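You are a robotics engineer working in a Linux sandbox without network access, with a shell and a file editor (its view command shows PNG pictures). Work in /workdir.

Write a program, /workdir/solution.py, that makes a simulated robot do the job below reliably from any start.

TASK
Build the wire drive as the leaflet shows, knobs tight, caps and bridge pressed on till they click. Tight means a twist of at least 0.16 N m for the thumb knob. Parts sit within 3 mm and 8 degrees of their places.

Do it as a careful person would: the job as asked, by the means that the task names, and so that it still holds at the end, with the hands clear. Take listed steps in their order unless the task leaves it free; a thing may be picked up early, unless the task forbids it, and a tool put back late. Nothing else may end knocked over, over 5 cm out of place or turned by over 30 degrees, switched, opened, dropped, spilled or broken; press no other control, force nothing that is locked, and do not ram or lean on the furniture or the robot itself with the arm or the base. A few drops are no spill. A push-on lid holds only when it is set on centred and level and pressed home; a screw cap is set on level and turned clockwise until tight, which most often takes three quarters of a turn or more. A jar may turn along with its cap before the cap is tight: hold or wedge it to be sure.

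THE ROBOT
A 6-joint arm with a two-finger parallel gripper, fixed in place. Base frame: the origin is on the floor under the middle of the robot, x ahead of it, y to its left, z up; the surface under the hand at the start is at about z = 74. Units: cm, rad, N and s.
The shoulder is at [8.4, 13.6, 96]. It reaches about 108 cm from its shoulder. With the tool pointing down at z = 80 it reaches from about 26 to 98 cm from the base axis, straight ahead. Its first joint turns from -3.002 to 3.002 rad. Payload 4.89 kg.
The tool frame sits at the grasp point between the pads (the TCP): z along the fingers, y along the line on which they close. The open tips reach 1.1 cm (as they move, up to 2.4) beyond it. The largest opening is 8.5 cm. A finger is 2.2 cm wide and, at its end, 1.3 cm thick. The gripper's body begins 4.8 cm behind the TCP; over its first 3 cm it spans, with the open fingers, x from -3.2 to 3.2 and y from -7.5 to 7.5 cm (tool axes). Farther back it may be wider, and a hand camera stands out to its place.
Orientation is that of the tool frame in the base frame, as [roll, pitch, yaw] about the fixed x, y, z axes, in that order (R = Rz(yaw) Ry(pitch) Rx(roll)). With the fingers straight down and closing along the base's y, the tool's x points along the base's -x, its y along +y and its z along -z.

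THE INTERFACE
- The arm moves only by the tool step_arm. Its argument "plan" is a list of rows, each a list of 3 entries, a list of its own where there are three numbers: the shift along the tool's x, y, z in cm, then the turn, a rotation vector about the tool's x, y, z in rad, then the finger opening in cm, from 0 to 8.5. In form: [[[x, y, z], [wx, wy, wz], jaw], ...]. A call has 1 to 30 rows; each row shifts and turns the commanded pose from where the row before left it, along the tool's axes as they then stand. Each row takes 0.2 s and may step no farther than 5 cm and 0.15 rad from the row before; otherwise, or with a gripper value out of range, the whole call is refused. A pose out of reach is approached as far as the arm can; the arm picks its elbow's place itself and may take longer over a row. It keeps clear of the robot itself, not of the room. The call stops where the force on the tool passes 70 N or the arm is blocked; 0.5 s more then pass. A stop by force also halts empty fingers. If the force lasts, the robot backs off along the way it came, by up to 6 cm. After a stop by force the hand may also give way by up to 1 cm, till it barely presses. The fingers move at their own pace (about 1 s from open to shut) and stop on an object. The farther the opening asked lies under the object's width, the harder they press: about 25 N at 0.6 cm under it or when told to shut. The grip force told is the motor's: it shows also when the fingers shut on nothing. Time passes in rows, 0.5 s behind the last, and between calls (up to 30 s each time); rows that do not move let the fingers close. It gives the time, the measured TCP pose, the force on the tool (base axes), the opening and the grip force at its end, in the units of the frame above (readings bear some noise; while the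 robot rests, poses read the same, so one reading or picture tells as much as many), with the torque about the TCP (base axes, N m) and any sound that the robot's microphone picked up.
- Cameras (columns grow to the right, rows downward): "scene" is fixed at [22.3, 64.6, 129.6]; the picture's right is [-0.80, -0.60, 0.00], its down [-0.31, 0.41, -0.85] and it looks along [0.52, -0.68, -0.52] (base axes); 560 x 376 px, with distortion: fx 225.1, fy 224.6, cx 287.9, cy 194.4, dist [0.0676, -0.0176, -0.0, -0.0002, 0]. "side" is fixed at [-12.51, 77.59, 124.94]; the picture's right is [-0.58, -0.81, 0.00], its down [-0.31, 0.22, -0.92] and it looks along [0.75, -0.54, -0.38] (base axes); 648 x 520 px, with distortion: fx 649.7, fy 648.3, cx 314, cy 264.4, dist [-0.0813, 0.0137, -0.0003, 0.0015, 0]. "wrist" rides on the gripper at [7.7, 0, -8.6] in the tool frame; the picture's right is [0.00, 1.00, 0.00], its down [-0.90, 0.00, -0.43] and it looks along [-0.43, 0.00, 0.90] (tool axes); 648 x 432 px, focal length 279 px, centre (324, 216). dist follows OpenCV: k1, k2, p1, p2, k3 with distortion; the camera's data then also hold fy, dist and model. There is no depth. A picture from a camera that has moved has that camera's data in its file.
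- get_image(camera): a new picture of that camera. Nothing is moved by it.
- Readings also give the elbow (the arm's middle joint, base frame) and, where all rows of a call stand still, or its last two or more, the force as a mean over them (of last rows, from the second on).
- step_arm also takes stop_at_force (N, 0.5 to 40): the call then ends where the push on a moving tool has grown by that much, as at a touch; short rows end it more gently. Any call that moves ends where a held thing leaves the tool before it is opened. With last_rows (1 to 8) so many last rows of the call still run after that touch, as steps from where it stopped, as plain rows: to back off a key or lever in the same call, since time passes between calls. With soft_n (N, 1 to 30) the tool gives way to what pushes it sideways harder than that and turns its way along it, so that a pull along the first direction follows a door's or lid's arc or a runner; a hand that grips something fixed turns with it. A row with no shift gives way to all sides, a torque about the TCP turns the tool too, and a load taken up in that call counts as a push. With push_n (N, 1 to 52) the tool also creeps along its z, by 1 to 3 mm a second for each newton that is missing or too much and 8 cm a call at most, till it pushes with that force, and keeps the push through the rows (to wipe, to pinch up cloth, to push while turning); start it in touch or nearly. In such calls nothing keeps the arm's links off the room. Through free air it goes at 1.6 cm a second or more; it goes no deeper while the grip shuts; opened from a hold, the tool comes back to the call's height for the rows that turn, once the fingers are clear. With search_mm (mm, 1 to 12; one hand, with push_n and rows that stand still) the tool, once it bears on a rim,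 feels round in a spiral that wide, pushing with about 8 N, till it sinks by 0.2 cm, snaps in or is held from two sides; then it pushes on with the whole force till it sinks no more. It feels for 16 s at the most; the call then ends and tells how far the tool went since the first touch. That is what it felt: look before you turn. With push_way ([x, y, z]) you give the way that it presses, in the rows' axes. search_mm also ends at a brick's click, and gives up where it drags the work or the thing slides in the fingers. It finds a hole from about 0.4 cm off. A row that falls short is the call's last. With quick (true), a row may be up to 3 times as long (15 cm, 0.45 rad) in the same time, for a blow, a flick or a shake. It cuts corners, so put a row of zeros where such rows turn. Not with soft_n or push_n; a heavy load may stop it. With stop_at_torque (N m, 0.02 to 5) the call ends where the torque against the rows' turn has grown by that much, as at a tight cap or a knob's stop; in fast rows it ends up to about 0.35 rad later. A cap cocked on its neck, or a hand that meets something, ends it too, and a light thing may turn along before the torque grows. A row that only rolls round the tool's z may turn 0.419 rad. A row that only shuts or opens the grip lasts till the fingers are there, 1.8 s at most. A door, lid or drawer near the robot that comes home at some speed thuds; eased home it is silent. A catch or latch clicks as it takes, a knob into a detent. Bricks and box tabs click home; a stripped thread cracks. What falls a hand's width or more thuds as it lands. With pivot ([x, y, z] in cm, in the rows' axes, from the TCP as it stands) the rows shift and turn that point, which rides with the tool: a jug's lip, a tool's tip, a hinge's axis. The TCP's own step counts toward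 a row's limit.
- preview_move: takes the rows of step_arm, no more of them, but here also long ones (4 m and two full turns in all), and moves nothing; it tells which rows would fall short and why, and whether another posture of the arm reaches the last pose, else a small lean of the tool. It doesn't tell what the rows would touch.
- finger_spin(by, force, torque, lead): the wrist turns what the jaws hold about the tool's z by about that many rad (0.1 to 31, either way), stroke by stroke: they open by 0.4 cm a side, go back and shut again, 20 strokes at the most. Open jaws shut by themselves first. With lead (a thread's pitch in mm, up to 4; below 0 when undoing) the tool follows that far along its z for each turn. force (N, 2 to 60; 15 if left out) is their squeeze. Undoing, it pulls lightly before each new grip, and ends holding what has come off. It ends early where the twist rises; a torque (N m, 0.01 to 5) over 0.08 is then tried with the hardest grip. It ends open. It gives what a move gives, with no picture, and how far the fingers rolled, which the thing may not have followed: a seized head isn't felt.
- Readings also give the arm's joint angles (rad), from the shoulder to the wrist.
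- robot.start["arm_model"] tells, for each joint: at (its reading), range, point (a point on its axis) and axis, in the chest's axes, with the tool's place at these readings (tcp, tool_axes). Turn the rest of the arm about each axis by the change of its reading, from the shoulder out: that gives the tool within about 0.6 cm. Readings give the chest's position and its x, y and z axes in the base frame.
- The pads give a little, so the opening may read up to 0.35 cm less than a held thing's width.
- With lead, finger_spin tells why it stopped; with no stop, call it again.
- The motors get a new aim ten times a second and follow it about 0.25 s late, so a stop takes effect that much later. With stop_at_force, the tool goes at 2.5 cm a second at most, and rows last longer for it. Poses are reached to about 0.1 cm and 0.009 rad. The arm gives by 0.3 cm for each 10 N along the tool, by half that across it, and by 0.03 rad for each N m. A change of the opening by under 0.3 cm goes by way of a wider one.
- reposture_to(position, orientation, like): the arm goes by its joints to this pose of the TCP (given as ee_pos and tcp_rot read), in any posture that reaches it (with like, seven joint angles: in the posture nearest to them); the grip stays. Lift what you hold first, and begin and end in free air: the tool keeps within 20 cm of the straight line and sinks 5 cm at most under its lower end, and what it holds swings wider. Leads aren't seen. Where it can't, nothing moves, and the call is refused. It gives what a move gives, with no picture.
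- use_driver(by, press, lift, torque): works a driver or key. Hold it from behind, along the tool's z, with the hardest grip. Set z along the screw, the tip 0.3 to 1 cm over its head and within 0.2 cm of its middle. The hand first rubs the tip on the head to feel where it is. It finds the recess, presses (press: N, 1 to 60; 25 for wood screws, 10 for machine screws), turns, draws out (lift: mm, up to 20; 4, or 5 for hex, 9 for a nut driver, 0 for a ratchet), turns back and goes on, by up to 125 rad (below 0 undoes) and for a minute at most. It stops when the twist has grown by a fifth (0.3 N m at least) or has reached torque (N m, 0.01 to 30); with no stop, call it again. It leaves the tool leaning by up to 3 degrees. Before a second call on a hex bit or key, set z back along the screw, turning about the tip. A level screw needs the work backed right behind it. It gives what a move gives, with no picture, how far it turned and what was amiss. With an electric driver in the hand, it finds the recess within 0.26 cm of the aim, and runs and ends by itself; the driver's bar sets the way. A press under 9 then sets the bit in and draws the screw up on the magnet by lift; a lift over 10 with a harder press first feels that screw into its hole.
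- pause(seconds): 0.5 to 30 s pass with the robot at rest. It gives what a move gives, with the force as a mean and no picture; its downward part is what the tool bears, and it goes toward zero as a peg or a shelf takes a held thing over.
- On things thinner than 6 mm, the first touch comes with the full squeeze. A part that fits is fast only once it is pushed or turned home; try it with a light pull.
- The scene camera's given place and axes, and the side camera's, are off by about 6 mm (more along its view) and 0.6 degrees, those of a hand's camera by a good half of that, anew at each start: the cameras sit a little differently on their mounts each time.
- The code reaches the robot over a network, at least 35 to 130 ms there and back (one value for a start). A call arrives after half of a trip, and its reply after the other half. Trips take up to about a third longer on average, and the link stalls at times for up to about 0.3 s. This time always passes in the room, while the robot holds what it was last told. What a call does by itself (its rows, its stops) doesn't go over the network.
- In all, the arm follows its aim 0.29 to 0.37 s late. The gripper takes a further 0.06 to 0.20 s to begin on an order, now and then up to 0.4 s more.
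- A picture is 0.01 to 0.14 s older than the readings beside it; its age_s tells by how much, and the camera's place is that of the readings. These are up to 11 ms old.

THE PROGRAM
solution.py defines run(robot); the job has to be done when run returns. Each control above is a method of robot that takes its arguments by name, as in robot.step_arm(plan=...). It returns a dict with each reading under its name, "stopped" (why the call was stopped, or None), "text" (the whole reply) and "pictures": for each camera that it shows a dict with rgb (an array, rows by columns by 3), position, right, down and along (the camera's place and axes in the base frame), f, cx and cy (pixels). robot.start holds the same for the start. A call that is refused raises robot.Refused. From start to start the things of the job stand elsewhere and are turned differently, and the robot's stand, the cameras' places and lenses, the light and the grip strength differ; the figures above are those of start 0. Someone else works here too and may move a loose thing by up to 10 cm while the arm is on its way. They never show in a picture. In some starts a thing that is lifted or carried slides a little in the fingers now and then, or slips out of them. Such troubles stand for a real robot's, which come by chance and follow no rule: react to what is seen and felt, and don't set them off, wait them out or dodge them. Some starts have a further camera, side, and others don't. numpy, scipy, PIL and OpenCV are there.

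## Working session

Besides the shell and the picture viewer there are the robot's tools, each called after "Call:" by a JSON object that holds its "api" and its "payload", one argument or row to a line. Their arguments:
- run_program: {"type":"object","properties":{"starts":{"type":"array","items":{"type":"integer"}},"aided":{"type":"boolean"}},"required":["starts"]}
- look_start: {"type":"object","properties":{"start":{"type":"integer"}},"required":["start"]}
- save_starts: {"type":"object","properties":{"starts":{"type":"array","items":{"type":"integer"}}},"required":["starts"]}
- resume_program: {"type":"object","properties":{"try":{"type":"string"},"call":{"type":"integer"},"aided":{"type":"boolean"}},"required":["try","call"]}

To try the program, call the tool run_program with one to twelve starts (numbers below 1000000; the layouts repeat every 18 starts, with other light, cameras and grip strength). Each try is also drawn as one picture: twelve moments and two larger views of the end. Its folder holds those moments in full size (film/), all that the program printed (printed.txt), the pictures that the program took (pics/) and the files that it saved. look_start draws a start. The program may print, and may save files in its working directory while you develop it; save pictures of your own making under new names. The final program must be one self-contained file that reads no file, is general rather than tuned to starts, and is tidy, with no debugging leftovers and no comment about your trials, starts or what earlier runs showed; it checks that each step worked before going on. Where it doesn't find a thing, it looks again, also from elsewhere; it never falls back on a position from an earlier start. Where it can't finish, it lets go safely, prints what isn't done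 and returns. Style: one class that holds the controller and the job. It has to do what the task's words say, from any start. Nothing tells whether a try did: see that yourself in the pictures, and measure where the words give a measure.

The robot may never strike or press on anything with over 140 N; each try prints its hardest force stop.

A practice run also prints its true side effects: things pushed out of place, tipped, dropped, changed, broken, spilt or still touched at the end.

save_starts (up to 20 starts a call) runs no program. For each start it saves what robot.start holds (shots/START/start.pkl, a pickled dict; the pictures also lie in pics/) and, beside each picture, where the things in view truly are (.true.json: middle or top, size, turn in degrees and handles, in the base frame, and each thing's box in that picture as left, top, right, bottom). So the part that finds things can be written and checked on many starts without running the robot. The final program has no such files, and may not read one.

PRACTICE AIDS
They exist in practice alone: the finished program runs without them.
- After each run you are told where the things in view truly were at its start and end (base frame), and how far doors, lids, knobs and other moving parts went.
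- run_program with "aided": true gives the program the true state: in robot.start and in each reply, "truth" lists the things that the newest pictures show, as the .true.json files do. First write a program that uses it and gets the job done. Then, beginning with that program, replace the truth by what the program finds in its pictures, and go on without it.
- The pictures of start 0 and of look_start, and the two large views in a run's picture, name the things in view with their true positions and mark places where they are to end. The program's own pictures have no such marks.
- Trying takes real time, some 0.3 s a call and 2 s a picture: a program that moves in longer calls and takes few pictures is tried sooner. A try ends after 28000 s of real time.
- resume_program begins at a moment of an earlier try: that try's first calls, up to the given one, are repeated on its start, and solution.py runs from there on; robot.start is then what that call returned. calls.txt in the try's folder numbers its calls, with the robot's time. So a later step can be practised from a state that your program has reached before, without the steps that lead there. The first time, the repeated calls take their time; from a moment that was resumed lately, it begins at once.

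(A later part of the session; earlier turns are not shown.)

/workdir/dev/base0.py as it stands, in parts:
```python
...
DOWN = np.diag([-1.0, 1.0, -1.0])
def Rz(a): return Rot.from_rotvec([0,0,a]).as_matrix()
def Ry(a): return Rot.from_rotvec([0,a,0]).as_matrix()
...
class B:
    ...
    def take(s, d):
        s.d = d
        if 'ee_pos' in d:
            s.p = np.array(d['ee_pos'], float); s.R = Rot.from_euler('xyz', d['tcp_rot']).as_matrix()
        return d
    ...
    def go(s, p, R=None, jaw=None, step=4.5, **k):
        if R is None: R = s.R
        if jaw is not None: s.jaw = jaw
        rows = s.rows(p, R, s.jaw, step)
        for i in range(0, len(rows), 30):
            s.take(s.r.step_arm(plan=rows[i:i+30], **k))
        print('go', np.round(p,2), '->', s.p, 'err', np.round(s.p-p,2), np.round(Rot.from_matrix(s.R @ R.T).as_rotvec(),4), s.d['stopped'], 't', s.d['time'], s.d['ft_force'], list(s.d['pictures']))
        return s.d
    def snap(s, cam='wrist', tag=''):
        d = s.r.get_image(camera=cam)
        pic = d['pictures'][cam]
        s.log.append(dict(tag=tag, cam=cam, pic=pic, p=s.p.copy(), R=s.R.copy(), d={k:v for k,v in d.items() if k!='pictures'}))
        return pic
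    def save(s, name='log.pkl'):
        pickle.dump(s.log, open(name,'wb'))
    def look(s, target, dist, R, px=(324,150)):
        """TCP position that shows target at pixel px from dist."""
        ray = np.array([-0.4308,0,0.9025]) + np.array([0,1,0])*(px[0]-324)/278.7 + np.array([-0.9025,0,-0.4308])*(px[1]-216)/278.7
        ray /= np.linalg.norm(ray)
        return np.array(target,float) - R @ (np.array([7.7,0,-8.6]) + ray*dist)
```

```bash
cd /workdir; ls -R runs | head -70; cut -c1-400 runs/002_start0/printed.txt | head -30; cat runs/002_start0/calls.txt | cut -c1-200
```

```text
runs:
002_start0

runs/002_start0:
calls.txt
film
film.png
log.pkl
pics
printed.txt
solution.py

runs/002_start0/film:
00_0s.png
01_0s.png
02_6s.png
03_6s.png
04_6s.png
05_6s.png
06_12s.png
07_12s.png
08_12s.png
09_12s.png
10_17s.png
11_17s.png

runs/002_start0/pics:
000_scene.json
000_scene.png
000_side.json
000_side.png
000_wrist.json
000_wrist.png
002_wrist.json
002_wrist.png
004_wrist.json
004_wrist.png
007_wrist.json
007_wrist.png
009_wrist.json
009_wrist.png
011_wrist.json
011_wrist.png
013_wrist.json
013_wrist.png
016_wrist.json
016_wrist.png
018_wrist.json
018_wrist.png
020_wrist.json
020_wrist.png
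022_wrist.json
022_wrist.png
/workdir/runs/002_start0 ['.link', 'solution.py', 'printed.txt', 'pics'] ['Refused', 'start']
go [ 62  12 105] -> [ 61.99  12.07 105.03] err [-0.01  0.07  0.03] [-0.0011  0.005  -0.0028] None t 2.2 [0.7, -0.4, 0.8] []
time: 2.2
ee_pos: [61.99, 12.07, 105.03]
tcp_rot: [-3.14, 0.845, 3.14]
ft_force: [0.7, -0.4, 0.8]
wrist_torque: [-0.01, 0.03, 0.01]
width: 8.53
grip_force: 0.0
joint angles: [-0.033, 0.012, 0.0, 2.246, 3.101, 1.55, -0.021]
elbow: [6.53, 0.6, 138.38]
joints allow a turn about the tool's z of: [2.967, -2.967]
chest position: [0.01, 0.01, 95.98]
chest axes: [[1.0, 0.0, 0.0], [0.0, 1.0, 0.0], [0.0, 0.0, 1.0]]
{'stopped': None, 'text': 'taken', 'taken': '', 'truth': [{'name': 'inlet guide', 'centre': [74.4, 53.7, 75.3], 'size': [8.2, 1.2, 2.6], 'yaw': -41.0, 'tilt': 0, 'foot_top_z': [74.0, 76.6]}, {'name': 'middle guide', 'centre': [63.3, 2.7, 75.3], 'size': [6.4, 1.2, 2.6], 'yaw': -35.0, 'tilt': 0, 'foot_top_z': [74.0, 76.6]}, {'name': 'outlet guide', 'centre': [74.5, 19.0, 75.3], 'size': [8.2, 1.2, 2.
go [ 85.99  -2.   105.68] -> [ 85.93  -2.11 105.67] err [-0.06 -0.11 -0.01] [-0.0024  0.002  -0.0021] None t 4.5 [0.3, 0.0, 0.5] []
go [ 85.99  12.   105.68] -> [ 86.04  12.13 105.84] err [0.05 0.13 0.16] [ 0.0024 -0.009   0.0043] None t 6.1 [0.0, 0.8, 0.7] []
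go [ 85.99  26.   105.68] -> [ 85.91  25.92 105.63] err [-0.08 -0.08 -0.05] [-0.0024  0.002  -0.0063] None t 7.8 [0.2, -0.3, -0.1] []
go [81.94 26.   97.67] -> [82.   25.9  97.61] err [ 0.06 -0.1  -0.06] [-0.001  -0.002   0.0044] None t 9.0 [1.1, 0.2, 0.0] []
go [81.94 12.   97.67] -> [81.98 12.29 97.59] err [ 0.04  0.29 -0.08] [0.0004 0.     0.006 ] None t 10.7 [-0.5, 0.8, 0.3] []
go [81.94 -2.   97.67] -> [81.64 -2.05 97.72] err [-0.3  -0.05  0.05] [0.005  0.002  0.0001] None t 12.3 [-0.8, 0.3, -0.7] []
go [77.89 -2.   89.66] -> [77.92 -2.19 89.73] err [ 0.03 -0.19  0.07] [-0.0043 -0.003  -0.0014] None t 13.6 [0.0, 0.3, -0.1] []
go [77.89 12.   89.66] -> [78.13 12.03 89.39] err [ 0.24  0.03 -0.27] [ 0.0024  0.004  -0.0029] None t 15.2 [-0.1, -0.9, -0.6] []
go [77.89 26.   89.66] -> [77.9  26.08 89.91] err [0.01 0.08 0.25] [ 0.0024  0.004  -0.0029] None t 16.9 [0.6, -0.4, 0.4] []
1 2.2 s step_arm
2 2.3 s get_image
3 4.5 s step_arm
4 4.5 s get_image
5 6.1 s step_arm
6 6.2 s get_image
7 7.8 s step_arm
8 7.8 s get_image
9 9.0 s step_arm
10 9.1 s get_image
11 10.7 s step_arm
12 10.8 s get_image
13 12.3 s step_arm
14 12.4 s get_image
15 13.6 s step_arm
16 13.7 s get_image
17 15.2 s step_arm
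18 15.3 s get_image
19 16.9 s step_arm
20 17.0 s get_image
```

```bash
cd /workdir; python3 - <<'E'
import cv2, numpy as np, pickle
L=pickle.load(open('runs/002_start0/log.pkl','rb'))
ims=[cv2.rotate(l['pic']['rgb'][:,:,::-1],cv2.ROTATE_180) for l in L]
cv2.imwrite('a.png',cv2.resize(ims[0],None,fx=2,fy=2,interpolation=cv2.INTER_CUBIC))
o=[3,2,1,4,5,6,9,8,7]
cv2.imwrite('b.png',np.vstack([np.hstack([ims[k] for k in o[r*3:r*3+3]]) for r in range(3)]))
E
```

```text
(no output)
```

View /workdir/b.png

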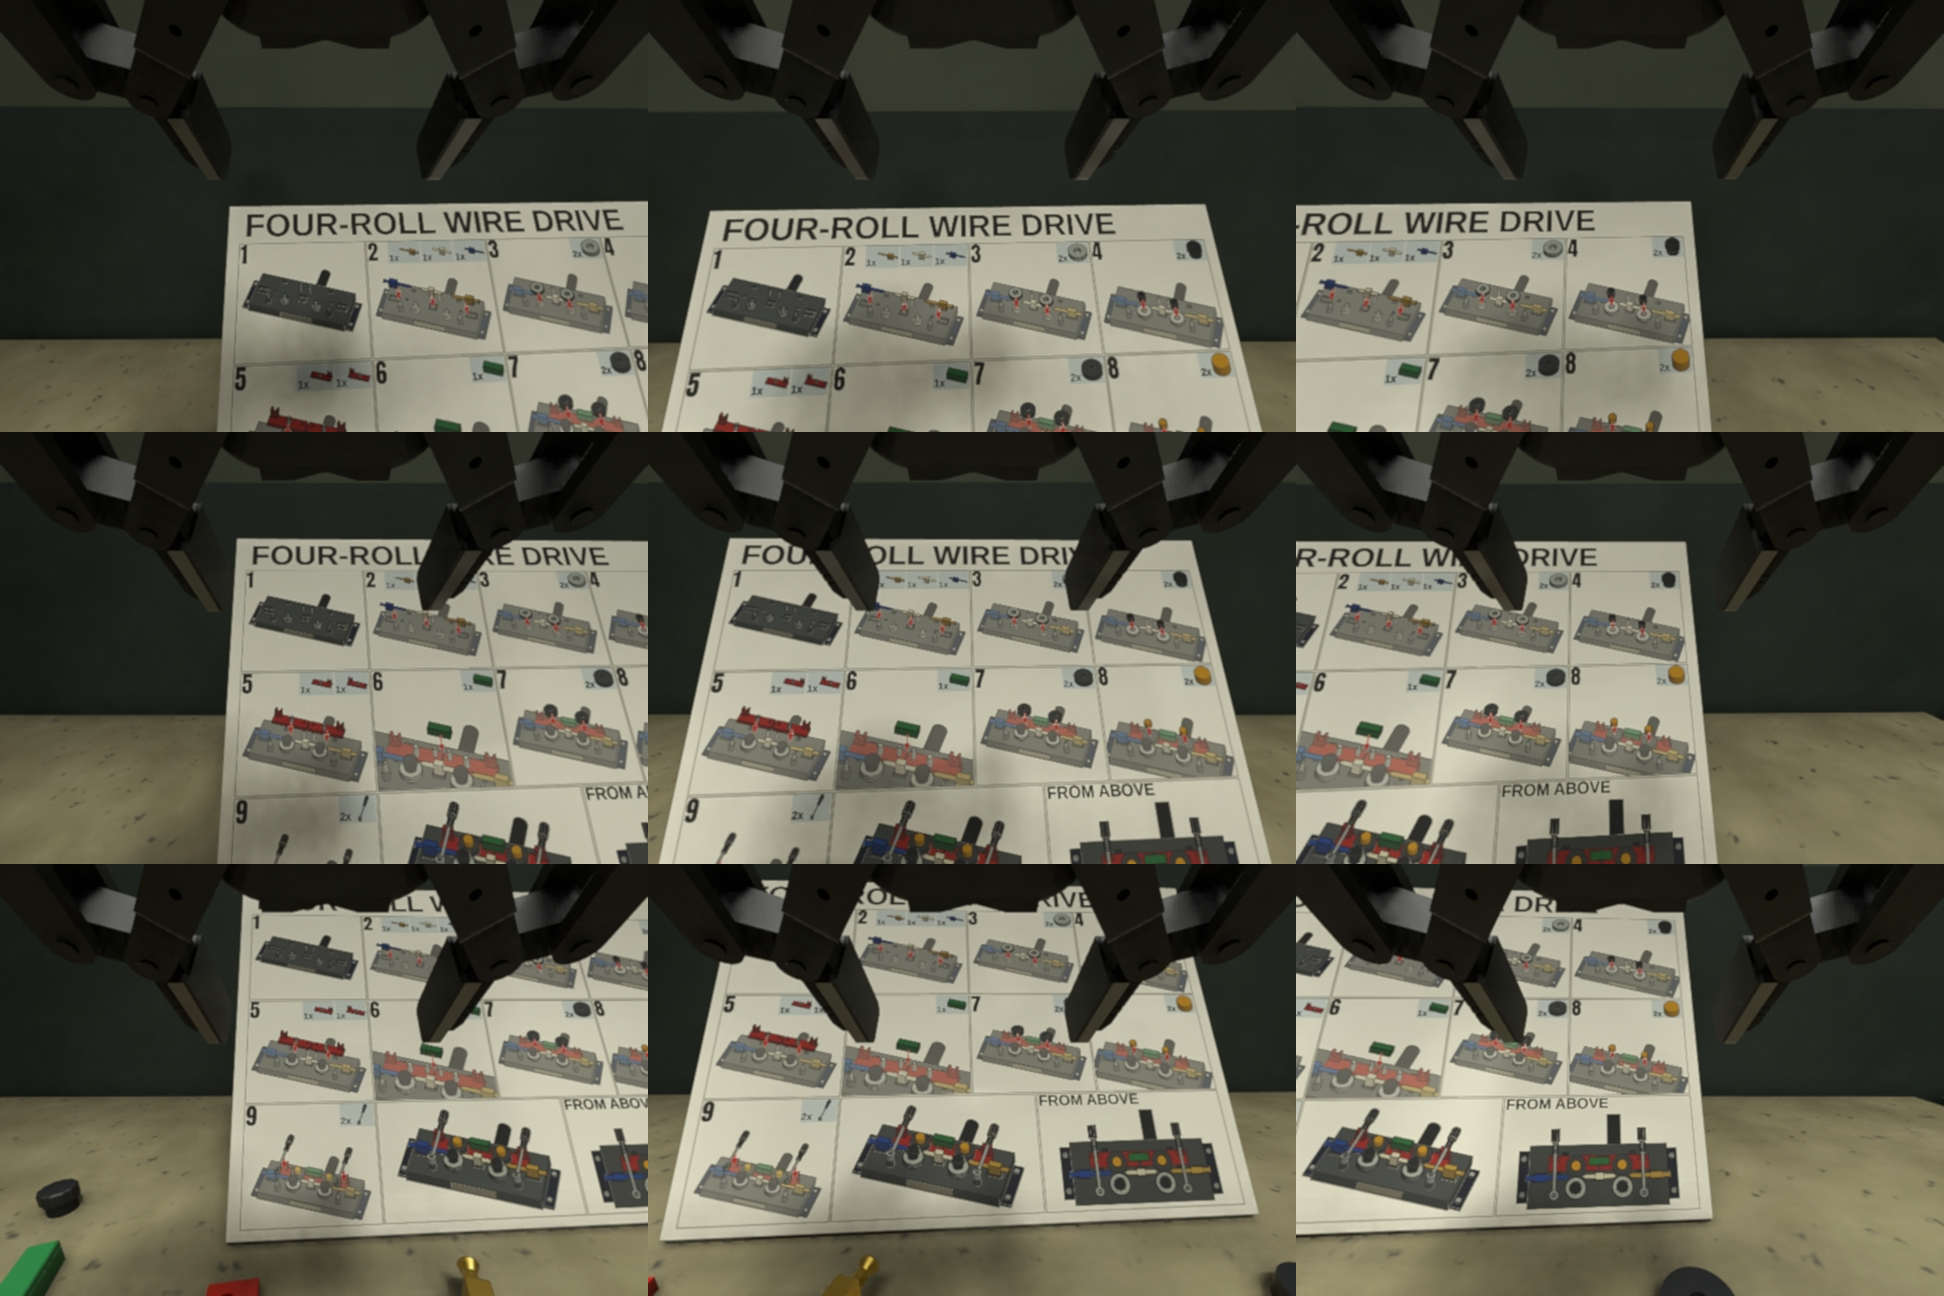

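Call:
{"api": "save_starts", "payload": {
  "starts": [18,36,54,72,90,108]
}}

```text
shots/18: start.pkl, pics/000_scene.true.json, pics/000_wrist.true.json, pics/000_side.true.json
shots/36: start.pkl, pics/000_scene.true.json, pics/000_wrist.true.json, pics/000_side.true.json
shots/54: start.pkl, pics/000_scene.true.json, pics/000_wrist.true.json, pics/000_side.true.json
shots/72: start.pkl, pics/000_scene.true.json, pics/000_wrist.true.json, pics/000_side.true.json
shots/90: start.pkl, pics/000_scene.true.json, pics/000_wrist.true.json, pics/000_side.true.json
shots/108: start.pkl, pics/000_scene.true.json, pics/000_wrist.true.json, pics/000_side.true.json
```

```bash
cd /workdir; cat > dev/geo.py <<'E'
import numpy as np, cv2
def ray(pic,u,v):
    d=pic['along']+pic['right']*(u-pic['cx'])/pic['f']+pic['down']*(v-pic['cy'])/pic['f']
    return d/np.linalg.norm(d)
def tri(obs):
    A=np.zeros((3,3));b=np.zeros(3)
    for pic,u,v in obs:
        d=ray(pic,u,v);M=np.eye(3)-np.outer(d,d);A+=M;b+=M@pic['position']
    return np.linalg.solve(A,b)
def proj(pic,P):
    P=np.asarray(P,float)-pic['position']
    z=P@pic['along']
    return np.stack([pic['cx']+pic['f']*(P@pic['right'])/z,pic['cy']+pic['f']*(P@pic['down'])/z],-1)
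def onz(pic,u,v,z):
    d=ray(pic,u,v); return pic['position']+d*(z-pic['position'][2])/d[2]
def ortho(pic,O,U,V,nu,nv):
    g=np.asarray(O)+np.arange(nu)[None,:,None]*np.asarray(U)+np.arange(nv)[:,None,None]*np.asarray(V)
    uv=proj(pic,g).astype(np.float32)
    return cv2.remap(pic['rgb'],uv[...,0],uv[...,1],cv2.INTER_CUBIC)
E
python3 - <<'E'
import sys; sys.path.insert(0,'dev')
from geo import *; import pickle
L=pickle.load(open('runs/002_start0/log.pkl','rb'))
P=[l['pic'] for l in L]
o=[3,2,1,4,5,6,9,8,7]
def ob(X,Y):
    k=o[(Y//432)*3+X//648]; return P[k],647-X%648,431-Y%432
print('TL',tri([ob(230,207),ob(711,211),ob(237,539),ob(730,539)]))
print('TR',tri([ob(1205,205),ob(1690,202),ob(1192,541),ob(1686,542)]))
print('BL',tri([ob(227,1242),ob(661,1240)]))
print('BR',tri([ob(1257,1214),ob(1711,1218)]))
for i in [0,18,36,54,72,90,108,8,13]:
    d=pickle.load(open(f'shots/{i}/start.pkl','rb')); g=cv2.cvtColor(d['pictures']['wrist']['rgb'],cv2.COLOR_RGB2GRAY)
    print(i,d['ee_pos'],cv2.Laplacian(g.astype(float),cv2.CV_64F).std(), list(d['pictures']), d['pictures']['wrist']['f'])
E
```

```text
TL [96.5515433  33.46966293 99.87761269]
TR [98.53629559 -8.52920466 99.87783012]
BL [81.47017595 32.57670752 73.99151461]
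BR [83.65529914 -9.19031696 73.89470595]
0 [55.9, 4.69, 109.66] 8.35777193924795 ['scene', 'wrist', 'side'] 278.7
18 [61.22, 5.82, 107.24] 23.939109854586814 ['scene', 'wrist', 'side'] 278.7
36 [46.58, -15.48, 102.87] 11.352358152827122 ['scene', 'wrist', 'side'] 278.7
54 [46.21, 38.56, 108.8] 7.93465053342528 ['scene', 'wrist', 'side'] 278.7
72 [42.88, 29.31, 109.2] 8.728739517632409 ['scene', 'wrist', 'side'] 278.7
90 [59.9, 1.0, 102.24] 10.4593353408689 ['scene', 'wrist', 'side'] 278.7
108 [54.29, 13.91, 102.02] 10.36994874760233 ['scene', 'wrist', 'side'] 278.7
8 [55.13, 8.75, 109.47] 13.101278196335873 ['scene', 'wrist', 'side'] 278.7
13 [50.23, 27.74, 104.47] 22.744138028849008 ['scene', 'wrist', 'side'] 278.7
```

```bash
cd /workdir; python3 - <<'E'
import json
for i in [0,18,36,54]:
    t=json.load(open(f'shots/{i}/pics/000_scene.true.json'))
    print(i,[(th['name'],th['centre'],th['yaw']) for th in t['things']][:5])
import cv2,numpy as np
cv2.imwrite('a.png',np.vstack([np.hstack([cv2.imread(f'shots/{i}/pics/000_wrist.png') for i in r]) for r in [(0,18,36),(54,72,90)]]))
E
```

```text
0 [('inlet guide', [74.4, 53.7, 75.3], -41.0), ('middle guide', [63.3, 2.7, 75.3], -35.0), ('outlet guide', [74.5, 19.0, 75.3], 164.0), ('drive roll', [44.7, 41.6, 74.6], -28.0), ('left red arm', [73.4, 30.6, 75.7], 8.0)]
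18 [('inlet guide', [74.4, 53.7, 75.3], -41.0), ('middle guide', [63.3, 2.7, 75.3], -35.0), ('outlet guide', [74.5, 19.0, 75.3], 164.0), ('drive roll', [44.7, 41.6, 74.6], -28.0), ('left red arm', [73.4, 30.6, 75.7], 8.0)]
36 [('inlet guide', [74.4, 53.7, 75.3], -41.0), ('middle guide', [63.3, 2.7, 75.3], -35.0), ('outlet guide', [74.5, 19.0, 75.3], 164.0), ('drive roll', [44.7, 41.6, 74.6], -28.0), ('left red arm', [73.4, 30.6, 75.7], 8.0)]
54 [('inlet guide', [74.4, 53.7, 75.3], -41.0), ('middle guide', [63.3, 2.7, 75.3], -35.0), ('outlet guide', [74.5, 19.0, 75.3], 164.0), ('drive roll', [44.7, 41.6, 74.6], -28.0), ('left red arm', [73.4, 30.6, 75.7], 8.0)]
```

View /workdir/a.png

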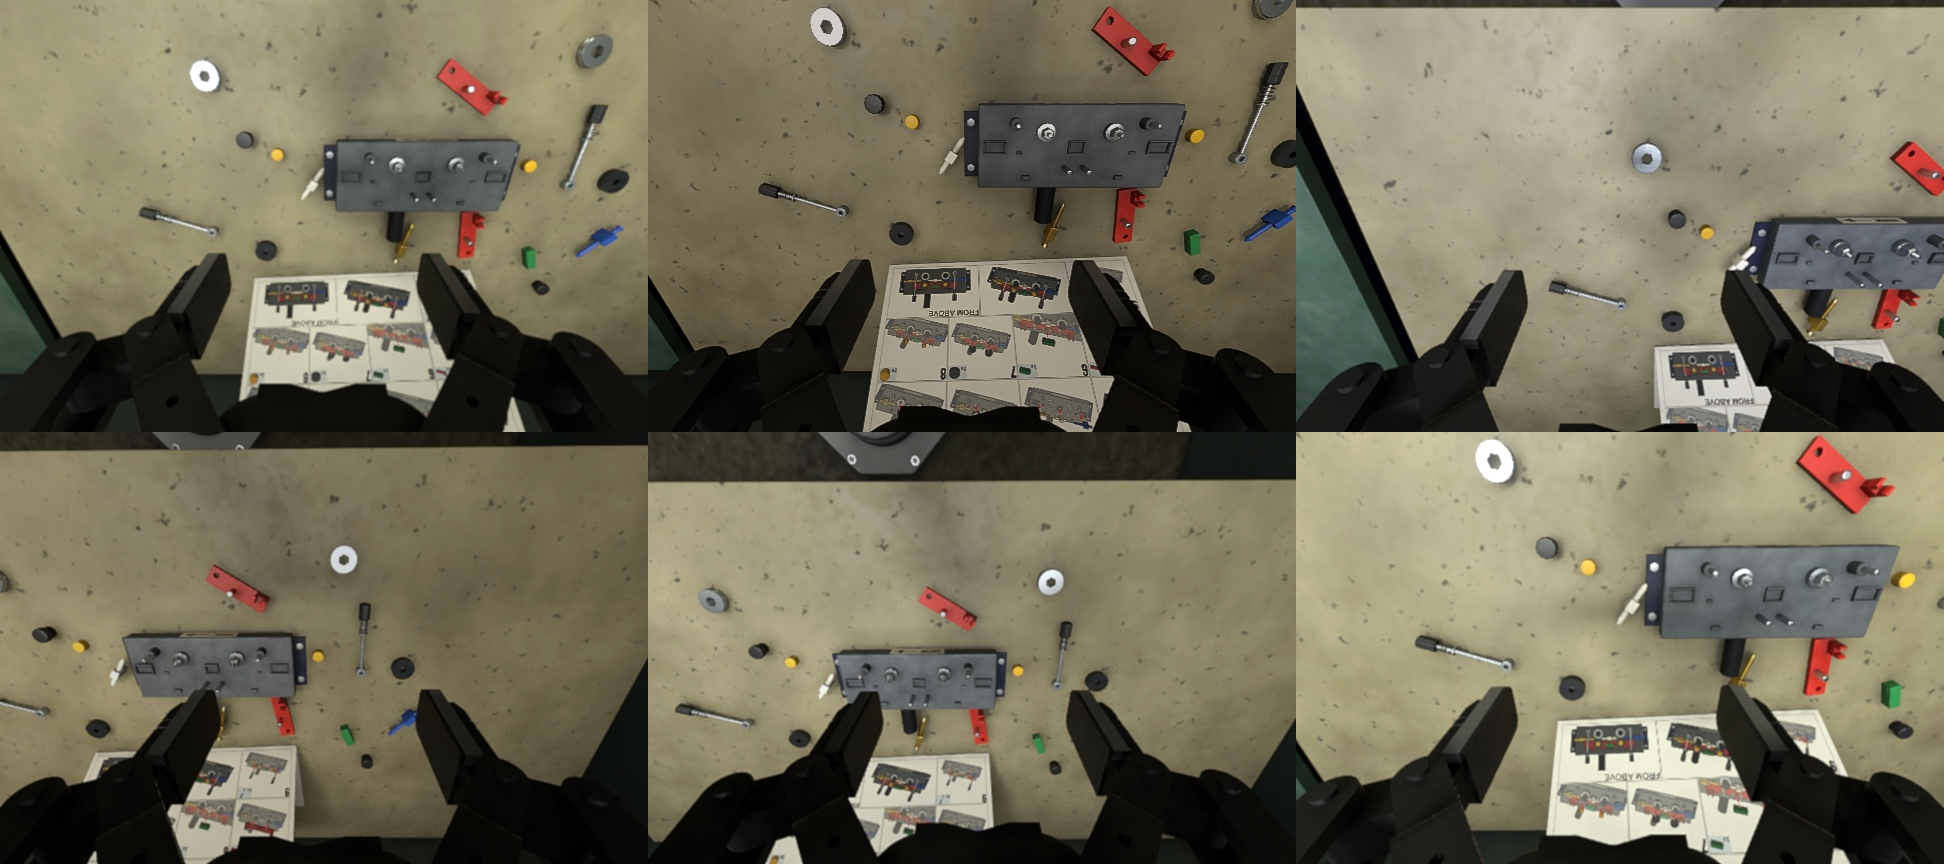

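```bash
cd /workdir; cat dev/base0.py > solution.py; cat >> solution.py <<'E'
def run(robot):
    b = B(robot)
    TL=np.array([96.55,33.47,99.88]);U=np.array([2.05,-41.9,0]);V=np.array([-15.0,-0.8,-25.9])
    R = Rz(0.047) @ Ry(-1.04) @ DOWN
    b.go([66,12,105], R)
    for k,(u,v) in enumerate([(0.14,0.25),(0.38,0.25),(0.62,0.25),(0.86,0.25),(0.86,0.54),(0.62,0.54),(0.38,0.54),(0.14,0.54),(0.14,0.83),(0.47,0.83),(0.82,0.83)]):
        t = TL+U*u+V*v
        b.go(b.look(t, 12.8, R, (324,125)), R)
        b.snap(tag=f'leaf{k}')
    b.go([66,12,105], R)
    b.go([62,19,100], DOWN)
    c = np.array([62.5,19,77.5])
    for yaw in (0, 1.2, 2.4, -1.2):
        R = Rz(yaw) @ DOWN
        for dy in (-7,0,7) if yaw==0 else (-6,6):
            b.go(b.look(c+[0,dy,0], 17, R, (324,130)), R); b.snap(tag=f'base{yaw}_{dy}')
    b.go([62,19,95], DOWN)
    R = Ry(-0.6) @ DOWN
    for dy in (-7,7):
        b.go(b.look(c+[0,dy,0], 19, R, (324,170)), R); b.snap(tag=f'baseT_{dy}')
    b.go([62,19,95], DOWN)
    b.save()
    seen=set()
    for th in [([74.4,53.7,75.3],-41),([63.2,52.4,74.6],0),([58,45.1,74.9],180),([44.7,41.6,74.6],0),([49.1,25.4,75.7],57),([56.3,-7.5,75],0),([63.3,2.7,75.3],-35),([73.4,30.6,75.7],8),([74.5,19,75.3],164),([78.2,43.1,74.8],-159)]:
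        c=np.array(th[0])
        a=(np.radians(th[1])+np.pi/2+np.pi/2)%np.pi-np.pi/2
        R=Rz(a)@DOWN
        b.go([b.p[0],b.p[1],90]); p=b.look(c,16,R,(324,110)); b.go([p[0],p[1],90],R); p[2]=max(p[2],83.5); b.go(p,R); b.snap(tag=f'part{c}')
        p=c+[0,0,9]; b.go(p,R); b.snap(tag=f'partO{c}')
    b.save()
    b.go([55,0,95], DOWN)
    for i in range(3):
        b.take(robot.step_arm(plan=[[[0,0,0],[0,0,0],8.5]])); print('zero',b.p,b.d['tcp_rot'])
    for i in range(3):
        b.take(robot.pause(seconds=1)); print('pause',b.p,b.d['tcp_rot'])
    for s in (0.02,0.05,0.1,0.2,-0.02,-0.05,-0.1,-0.2,1,-1,4,-4):
        p=b.p.copy()
        b.take(robot.step_arm(plan=[[[0,s,0],[0,0,0],8.5]])); print('step',s,np.round(b.p-p,2),b.p,b.d['tcp_rot'])
    for i in range(5): b.go([55,0,95], DOWN)
E
```

```text
(no output)
```

Call:
{"api": "run_program", "payload": {
  "starts": [18]
}}

```text
start 18: the program ran to its end; ended at 140 s after 133 calls; force stops 0; side effects: none; picture: runs/004_start18/film.png
truly, at the start (base frame, cm): inlet guide middle [74.4, 53.7, 75.3], turned -41.0 degrees; middle guide middle [63.3, 2.7, 75.3], turned -35.0 degrees; outlet guide middle [74.5, 19.0, 75.3], turned 164.0 degrees; drive roll middle [44.7, 41.6, 74.6], turned -28.0 degrees; left red arm middle [73.4, 30.6, 75.7], turned 8.0 degrees; pressure roll middle [63.2, 52.4, 74.6], turned -133.0 degrees; tensioner middle [58.0, 45.1, 74.9], turned 90.0 degrees; drive roll middle [47.5, -12.1, 74.6], turned 169.0 degrees; right red arm middle [49.1, 25.4, 75.7], turned 57.0 degrees; pressure roll middle [76.8, -6.3, 74.6], turned 83.0 degrees; tensioner middle [70.7, -20.9, 74.9], turned 161.0 degrees; thumb knob middle [85.1, 47.3, 75.0], turned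 -97.0 degrees; yellow cap middle [60.6, 37.6, 74.6], turned -60.0 degrees; thumb knob middle [56.3, -7.5, 75.0], turned 23.0 degrees; yellow cap middle [58.6, -2.8, 74.6], turned -95.0 degrees; green bridge middle [78.2, 43.1, 74.8], turned -159.0 degrees
truly, at the end (base frame, cm): inlet guide middle [74.4, 53.7, 75.3], turned -41.0 degrees; middle guide middle [63.3, 2.7, 75.3], turned -35.0 degrees; outlet guide middle [74.5, 19.0, 75.3], turned 164.0 degrees; drive roll middle [44.7, 41.6, 74.6], turned -28.0 degrees; left red arm middle [73.4, 30.6, 75.7], turned 8.0 degrees; pressure roll middle [63.2, 52.4, 74.6], turned -133.0 degrees; tensioner middle [58.0, 45.1, 74.9], turned 90.0 degrees; drive roll middle [47.5, -12.1, 74.6], turned 169.0 degrees; right red arm middle [49.1, 25.4, 75.7], turned 57.0 degrees; pressure roll middle [76.8, -6.3, 74.6], turned 83.0 degrees; tensioner middle [70.7, -20.9, 74.9], turned 161.0 degrees; thumb knob middle [85.1, 47.3, 75.0], turned -97.0 degrees; yellow cap middle [60.6, 37.6, 74.6], turned -60.0 degrees; thumb knob middle [56.3, -7.5, 75.0], turned 23.0 degrees; yellow cap middle [58.6, -2.8, 74.6], turned -95.0 degrees; green bridge middle [78.2, 43.1, 74.8], turned -159.0 degrees
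01] None t 104.7 [-0.6, -0.2, 1.9] []
go [74.19 19.22 90.  ] -> [74.1  19.   90.08] err [-0.09 -0.22  0.08] [-0.0007  0.0012 -0.    ] None t 106.0 [-0.4, -0.3, -0.3] []
go [80.49 37.13 90.  ] -> [80.71 37.27 90.05] err [0.22 0.14 0.05] [-0.0032  0.0026 -0.0003] None t 110.5 [-0.4, 0.3, 0.2] []
go [80.49 37.13 83.5 ] -> [80.33 37.05 83.65] err [-0.16 -0.08  0.15] [ 0.0039 -0.0045 -0.0013] None t 111.6 [0.4, 0.5, 0.1] []
go [78.2 43.1 83.8] -> [78.36 43.26 83.72] err [ 0.16  0.16 -0.08] [-0.0085  0.0027 -0.0013] None t 112.9 [0.5, -0.5, 0.4] []
go [55  0 95] -> [55.53 -0.27 94.32] err [ 0.53 -0.27 -0.68] [ 0.0056 -0.002   0.0004] None t 116.4 [0.0, -0.6, 0.3] []
zero [55.55 -0.29 94.32] [3.136, 0.003, 3.142]
zero [55.55 -0.29 94.32] [3.136, 0.003, 3.142]
zero [55.55 -0.29 94.32] [3.136, 0.003, 3.142]
pause [55.55 -0.29 94.32] [3.136, 0.003, 3.142]
pause [55.55 -0.29 94.32] [3.136, 0.003, 3.142]
pause [55.55 -0.29 94.32] [3.136, 0.003, 3.142]
step 0.02 [-0.14  0.07  0.2 ] [55.41 -0.22 94.52] [3.136, 0.003, 3.142]
step 0.05 [-0.07  0.02  0.07] [55.34 -0.2  94.59] [3.136, 0.003, 3.142]
step 0.1 [-0.04  0.14  0.02] [ 5.530e+01 -6.000e-02  9.461e+01] [3.136, 0.003, 3.142]
step 0.2 [ 0.01  0.17 -0.01] [55.31  0.11 94.6 ] [3.136, 0.003, 3.142]
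step -0.02 [0. 0. 0.] [55.31  0.11 94.6 ] [3.136, 0.003, 3.142]
step -0.05 [-0.13 -0.04  0.01] [5.518e+01 7.000e-02 9.461e+01] [3.136, 0.003, 3.142]
step -0.1 [ 0.02 -0.08  0.  ] [ 5.520e+01 -1.000e-02  9.461e+01] [3.136, 0.003, 3.142]
step -0.2 [-0.05 -0.24  0.02] [55.15 -0.25 94.63] [3.136, 0.003, 3.142]
step 1 [-0.11  0.94 -0.09] [55.04  0.69 94.54] [3.136, 0.003, 3.142]
step -1 [ 0.03 -0.88 -0.07] [55.07 -0.19 94.47] [3.135, 0.003, 3.141]
step 4 [ 0.18  3.93 -0.19] [55.25  3.74 94.28] [3.138, 0.002, -3.141]
step -4 [ 0.18 -3.91  0.22] [55.43 -0.17 94.5 ] [3.133, 0.003, -3.141]
go [55  0 95] -> [ 5.501e+01 -5.000e-02  9.510e+01] err [ 0.01 -0.05  0.1 ] [-0.0036  0.004   0.0006] None t 136.1 [-0.5, 0.5, -0.1] []
go [55  0 95] -> [ 5.491e+01 -7.000e-02  9.501e+01] err [-0.09 -0.07  0.01] [-0.0016 -0.005   0.0004] None t 137.1 [-0.7, -0.3, 0.0] []
go [55  0 95] -> [5.498e+01 6.000e-02 9.500e+01] err [-0.02  0.06  0.  ] [ 0.0036  0.004  -0.0006] None t 138.0 [-0.6, 0.0, -1.3] []
go [55  0 95] -> [5.497e+01 5.000e-02 9.502e+01] err [-0.03  0.05  0.02] [ 0.0016  0.002  -0.0006] None t 139.0 [0.5, -0.4, 0.4] []
go [55  0 95] -> [54.85 -0.   95.01] err [-0.15 -0.    0.01] [-0.0056 -0.009   0.0006] None t 139.9 [0.5, -0.5, 0.0] []
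```

```bash
cd /workdir; cut -c1-150 runs/004_start18/printed.txt | head -80 | awk -F'err' '{print $2}' | head -30;  python3 - <<'E'
import cv2, numpy as np, pickle
L=pickle.load(open('runs/004_start18/log.pkl','rb'))
ims=[cv2.rotate(l['pic']['rgb'][:,:,::-1],cv2.ROTATE_180) for l in L]
print([l['tag'] for l in L])
def cr(k): return cv2.resize(ims[k][185:420,180:470],None,fx=2.2,fy=2.2,interpolation=cv2.INTER_CUBIC)
cv2.imwrite('a.png',np.vstack([np.hstack([cr(k) for k in r]) for r in [(0,1,2),(3,7,6),(5,4,8)]]))
cv2.imwrite('b.png',np.vstack([cv2.resize(ims[k][170:432,120:530],None,fx=3,fy=3,interpolation=cv2.INTER_CUBIC) for k in (9,10)]))
E
```

```text
 [ 0.02  0.06 -0.01] [-0.0003 -0.     -0.0019] None t 2.4 [-0.1, 0.0, -0.3] []
 [-0.37 -0.38 -0.08] [ 0.      0.004  -0.0011] None t 4.5 [0.1, 0.7, -0.2] []
 [0.21 0.02 0.17] [ 0.0008  0.     -0.    ] None t 5.9 [-0.6, -0.6, 1.0] []
 [ 0.16  0.54 -0.11] [ 0.0008  0.     -0.    ] None t 7.5 [0.4, 0.1, 0.8] []
 [-0.   -0.13  0.06] [ 0.0008  0.     -0.    ] None t 8.9 [0.1, -0.2, -0.1] []
 [ 0.42 -0.    0.02] [-0.0002 -0.002   0.0001] None t 10.1 [1.0, 0.2, 0.3] []
 [-0.55 -0.09  0.08] [-0.0063 -0.0023 -0.0003] None t 11.5 [0.0, -1.0, 0.2] []
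 [ 0.04  0.08 -0.26] [0.0038 0.0002 0.0011] None t 12.9 [0.4, 0.1, 0.1] []
 [ 0.09  0.06 -0.02] [0.0028 0.0001 0.0014] None t 14.3 [1.1, -0.6, 0.2] []
 [ 0.27 -0.29 -0.1 ] [-0.0041 -0.0042  0.0032] None t 15.5 [-0.1, -1.2, -0.4] []
 [-0.07  0.04  0.18] [ 0.0015  0.0071 -0.0003] None t 17.2 [-0.1, -0.9, 0.3] []
 [-0.32 -0.01  0.13] [ 0.002  -0.0039 -0.0053] None t 18.9 [0.8, 0.3, 0.6] []
 [-0.33  0.37 -0.08] [-0.0002 -0.001   0.0012] None t 21.2 [-0.2, 0.4, 0.3] []
 [ 0.14 -0.17 -0.05] [-0.0036 -0.003  -0.0016] None t 23.6 [0.4, 0.8, 0.3] []
 [ 0.09  0.15 -0.04] [-0.0016  0.005  -0.0016] None t 25.1 [0.4, -0.6, 0.3] []
 [-0.16  0.04  0.09] [-0.0036  0.003   0.0066] None t 26.3 [-0.7, 0.9, -0.3] []
 [-0.16 -0.19  0.13] [ 0.0056 -0.002  -0.0016] None t 27.5 [0.5, 0.3, -0.7] []
 [ 0.25 -0.15 -0.1 ] [ 0.0041 -0.0033 -0.0024] None t 30.1 [-0.6, 0.4, -0.6] []
 [-0.1   0.23 -0.17] [-0.0037  0.0042  0.0046] None t 31.6 [0.2, 0.7, -0.2] []
 [ 0.19 -0.22 -0.1 ] [ 0.0055 -0.0037 -0.0024] None t 34.2 [0.1, -0.3, 1.1] []
 [ 0.12 -0.03  0.12] [-0.009   0.0029 -0.0034] None t 35.6 [0.2, 0.0, -0.9] []
 [-4.04 14.21  0.11] [-0.0045 -0.0116 -1.8596] None t 37.8 [-0.3, -0.1, 0.0] []
 [-4.07  2.33  0.1 ] [-0.0045 -0.0116 -1.8596] None t 38.8 [-1.2, -0.1, -0.6] []
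 [-1.69  3.56 -9.2 ] [ 0.0037 -0.0161 -3.0596] None t 39.8 [0.1, 0.2, -0.2] []
 [ 1.26 10.58 -1.03] [ 0.9067  0.0141 -2.9113] None t 40.8 [-0.8, 0.1, 0.2] []
 [ 1.22 -3.24 -1.01] [ 0.9041  0.0051 -2.9003] None t 41.8 [0.2, 0.1, 0.1] []
 [-1.77  3.87 -9.1 ] [ 0.0067 -0.0417 -3.0414] None t 42.8 [0.3, -0.5, -0.6] []
 [ 0.03 -0.03  0.03] [ 0.0002 -0.002   0.    ] None t 43.8 [0.5, -0.6, -0.2] []
 [-1.16 -2.74 -0.23] [-0.0007  0.0025  0.1554] None t 47.9 [-1.0, 0.3, 0.1] []
 [-1.11 -2.25  5.04] [-0.0006 -0.0041  0.1294] None t 48.9 [0.1, 0.7, -0.8] []
['leaf0', 'leaf1', 'leaf2', 'leaf3', 'leaf4', 'leaf5', 'leaf6', 'leaf7', 'leaf8', 'leaf9', 'leaf10', 'base0_-7', 'base0_0', 'base0_7', 'base1.2_-6', 'base1.2_6', 'base2.4_-6', 'base2.4_6', 'base-1.2_-6', 'base-1.2_6', 'baseT_-7', 'baseT_7', 'part[74.4 53.7 75.3]', 'partO[74.4 53.7 75.3]', 'part[63.2 52.4 74.6]', 'partO[63.2 52.4 74.6]', 'part[58.  45.1 74.9]', 'partO[58.  45.1 74.9]', 'part[44.7 41.6 74.6]', 'partO[44.7 41.6 74.6]', 'part[49.1 25.4 75.7]', 'partO[49.1 25.4 75.7]', 'part[56.3 -7.5 75. ]', 'partO[56.3 -7.5 75. ]', 'part[63.3  2.7 75.3]', 'partO[63.3  2.7 75.3]', 'part[73.4 30.6 75.7]', 'partO[73.4 30.6 75.7]', 'part[74.5 19.  75.3]', 'partO[74.5 19.  75.3]', 'part[78.2 43.1 74.8]', 'partO[78.2 43.1 74.8]']
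```

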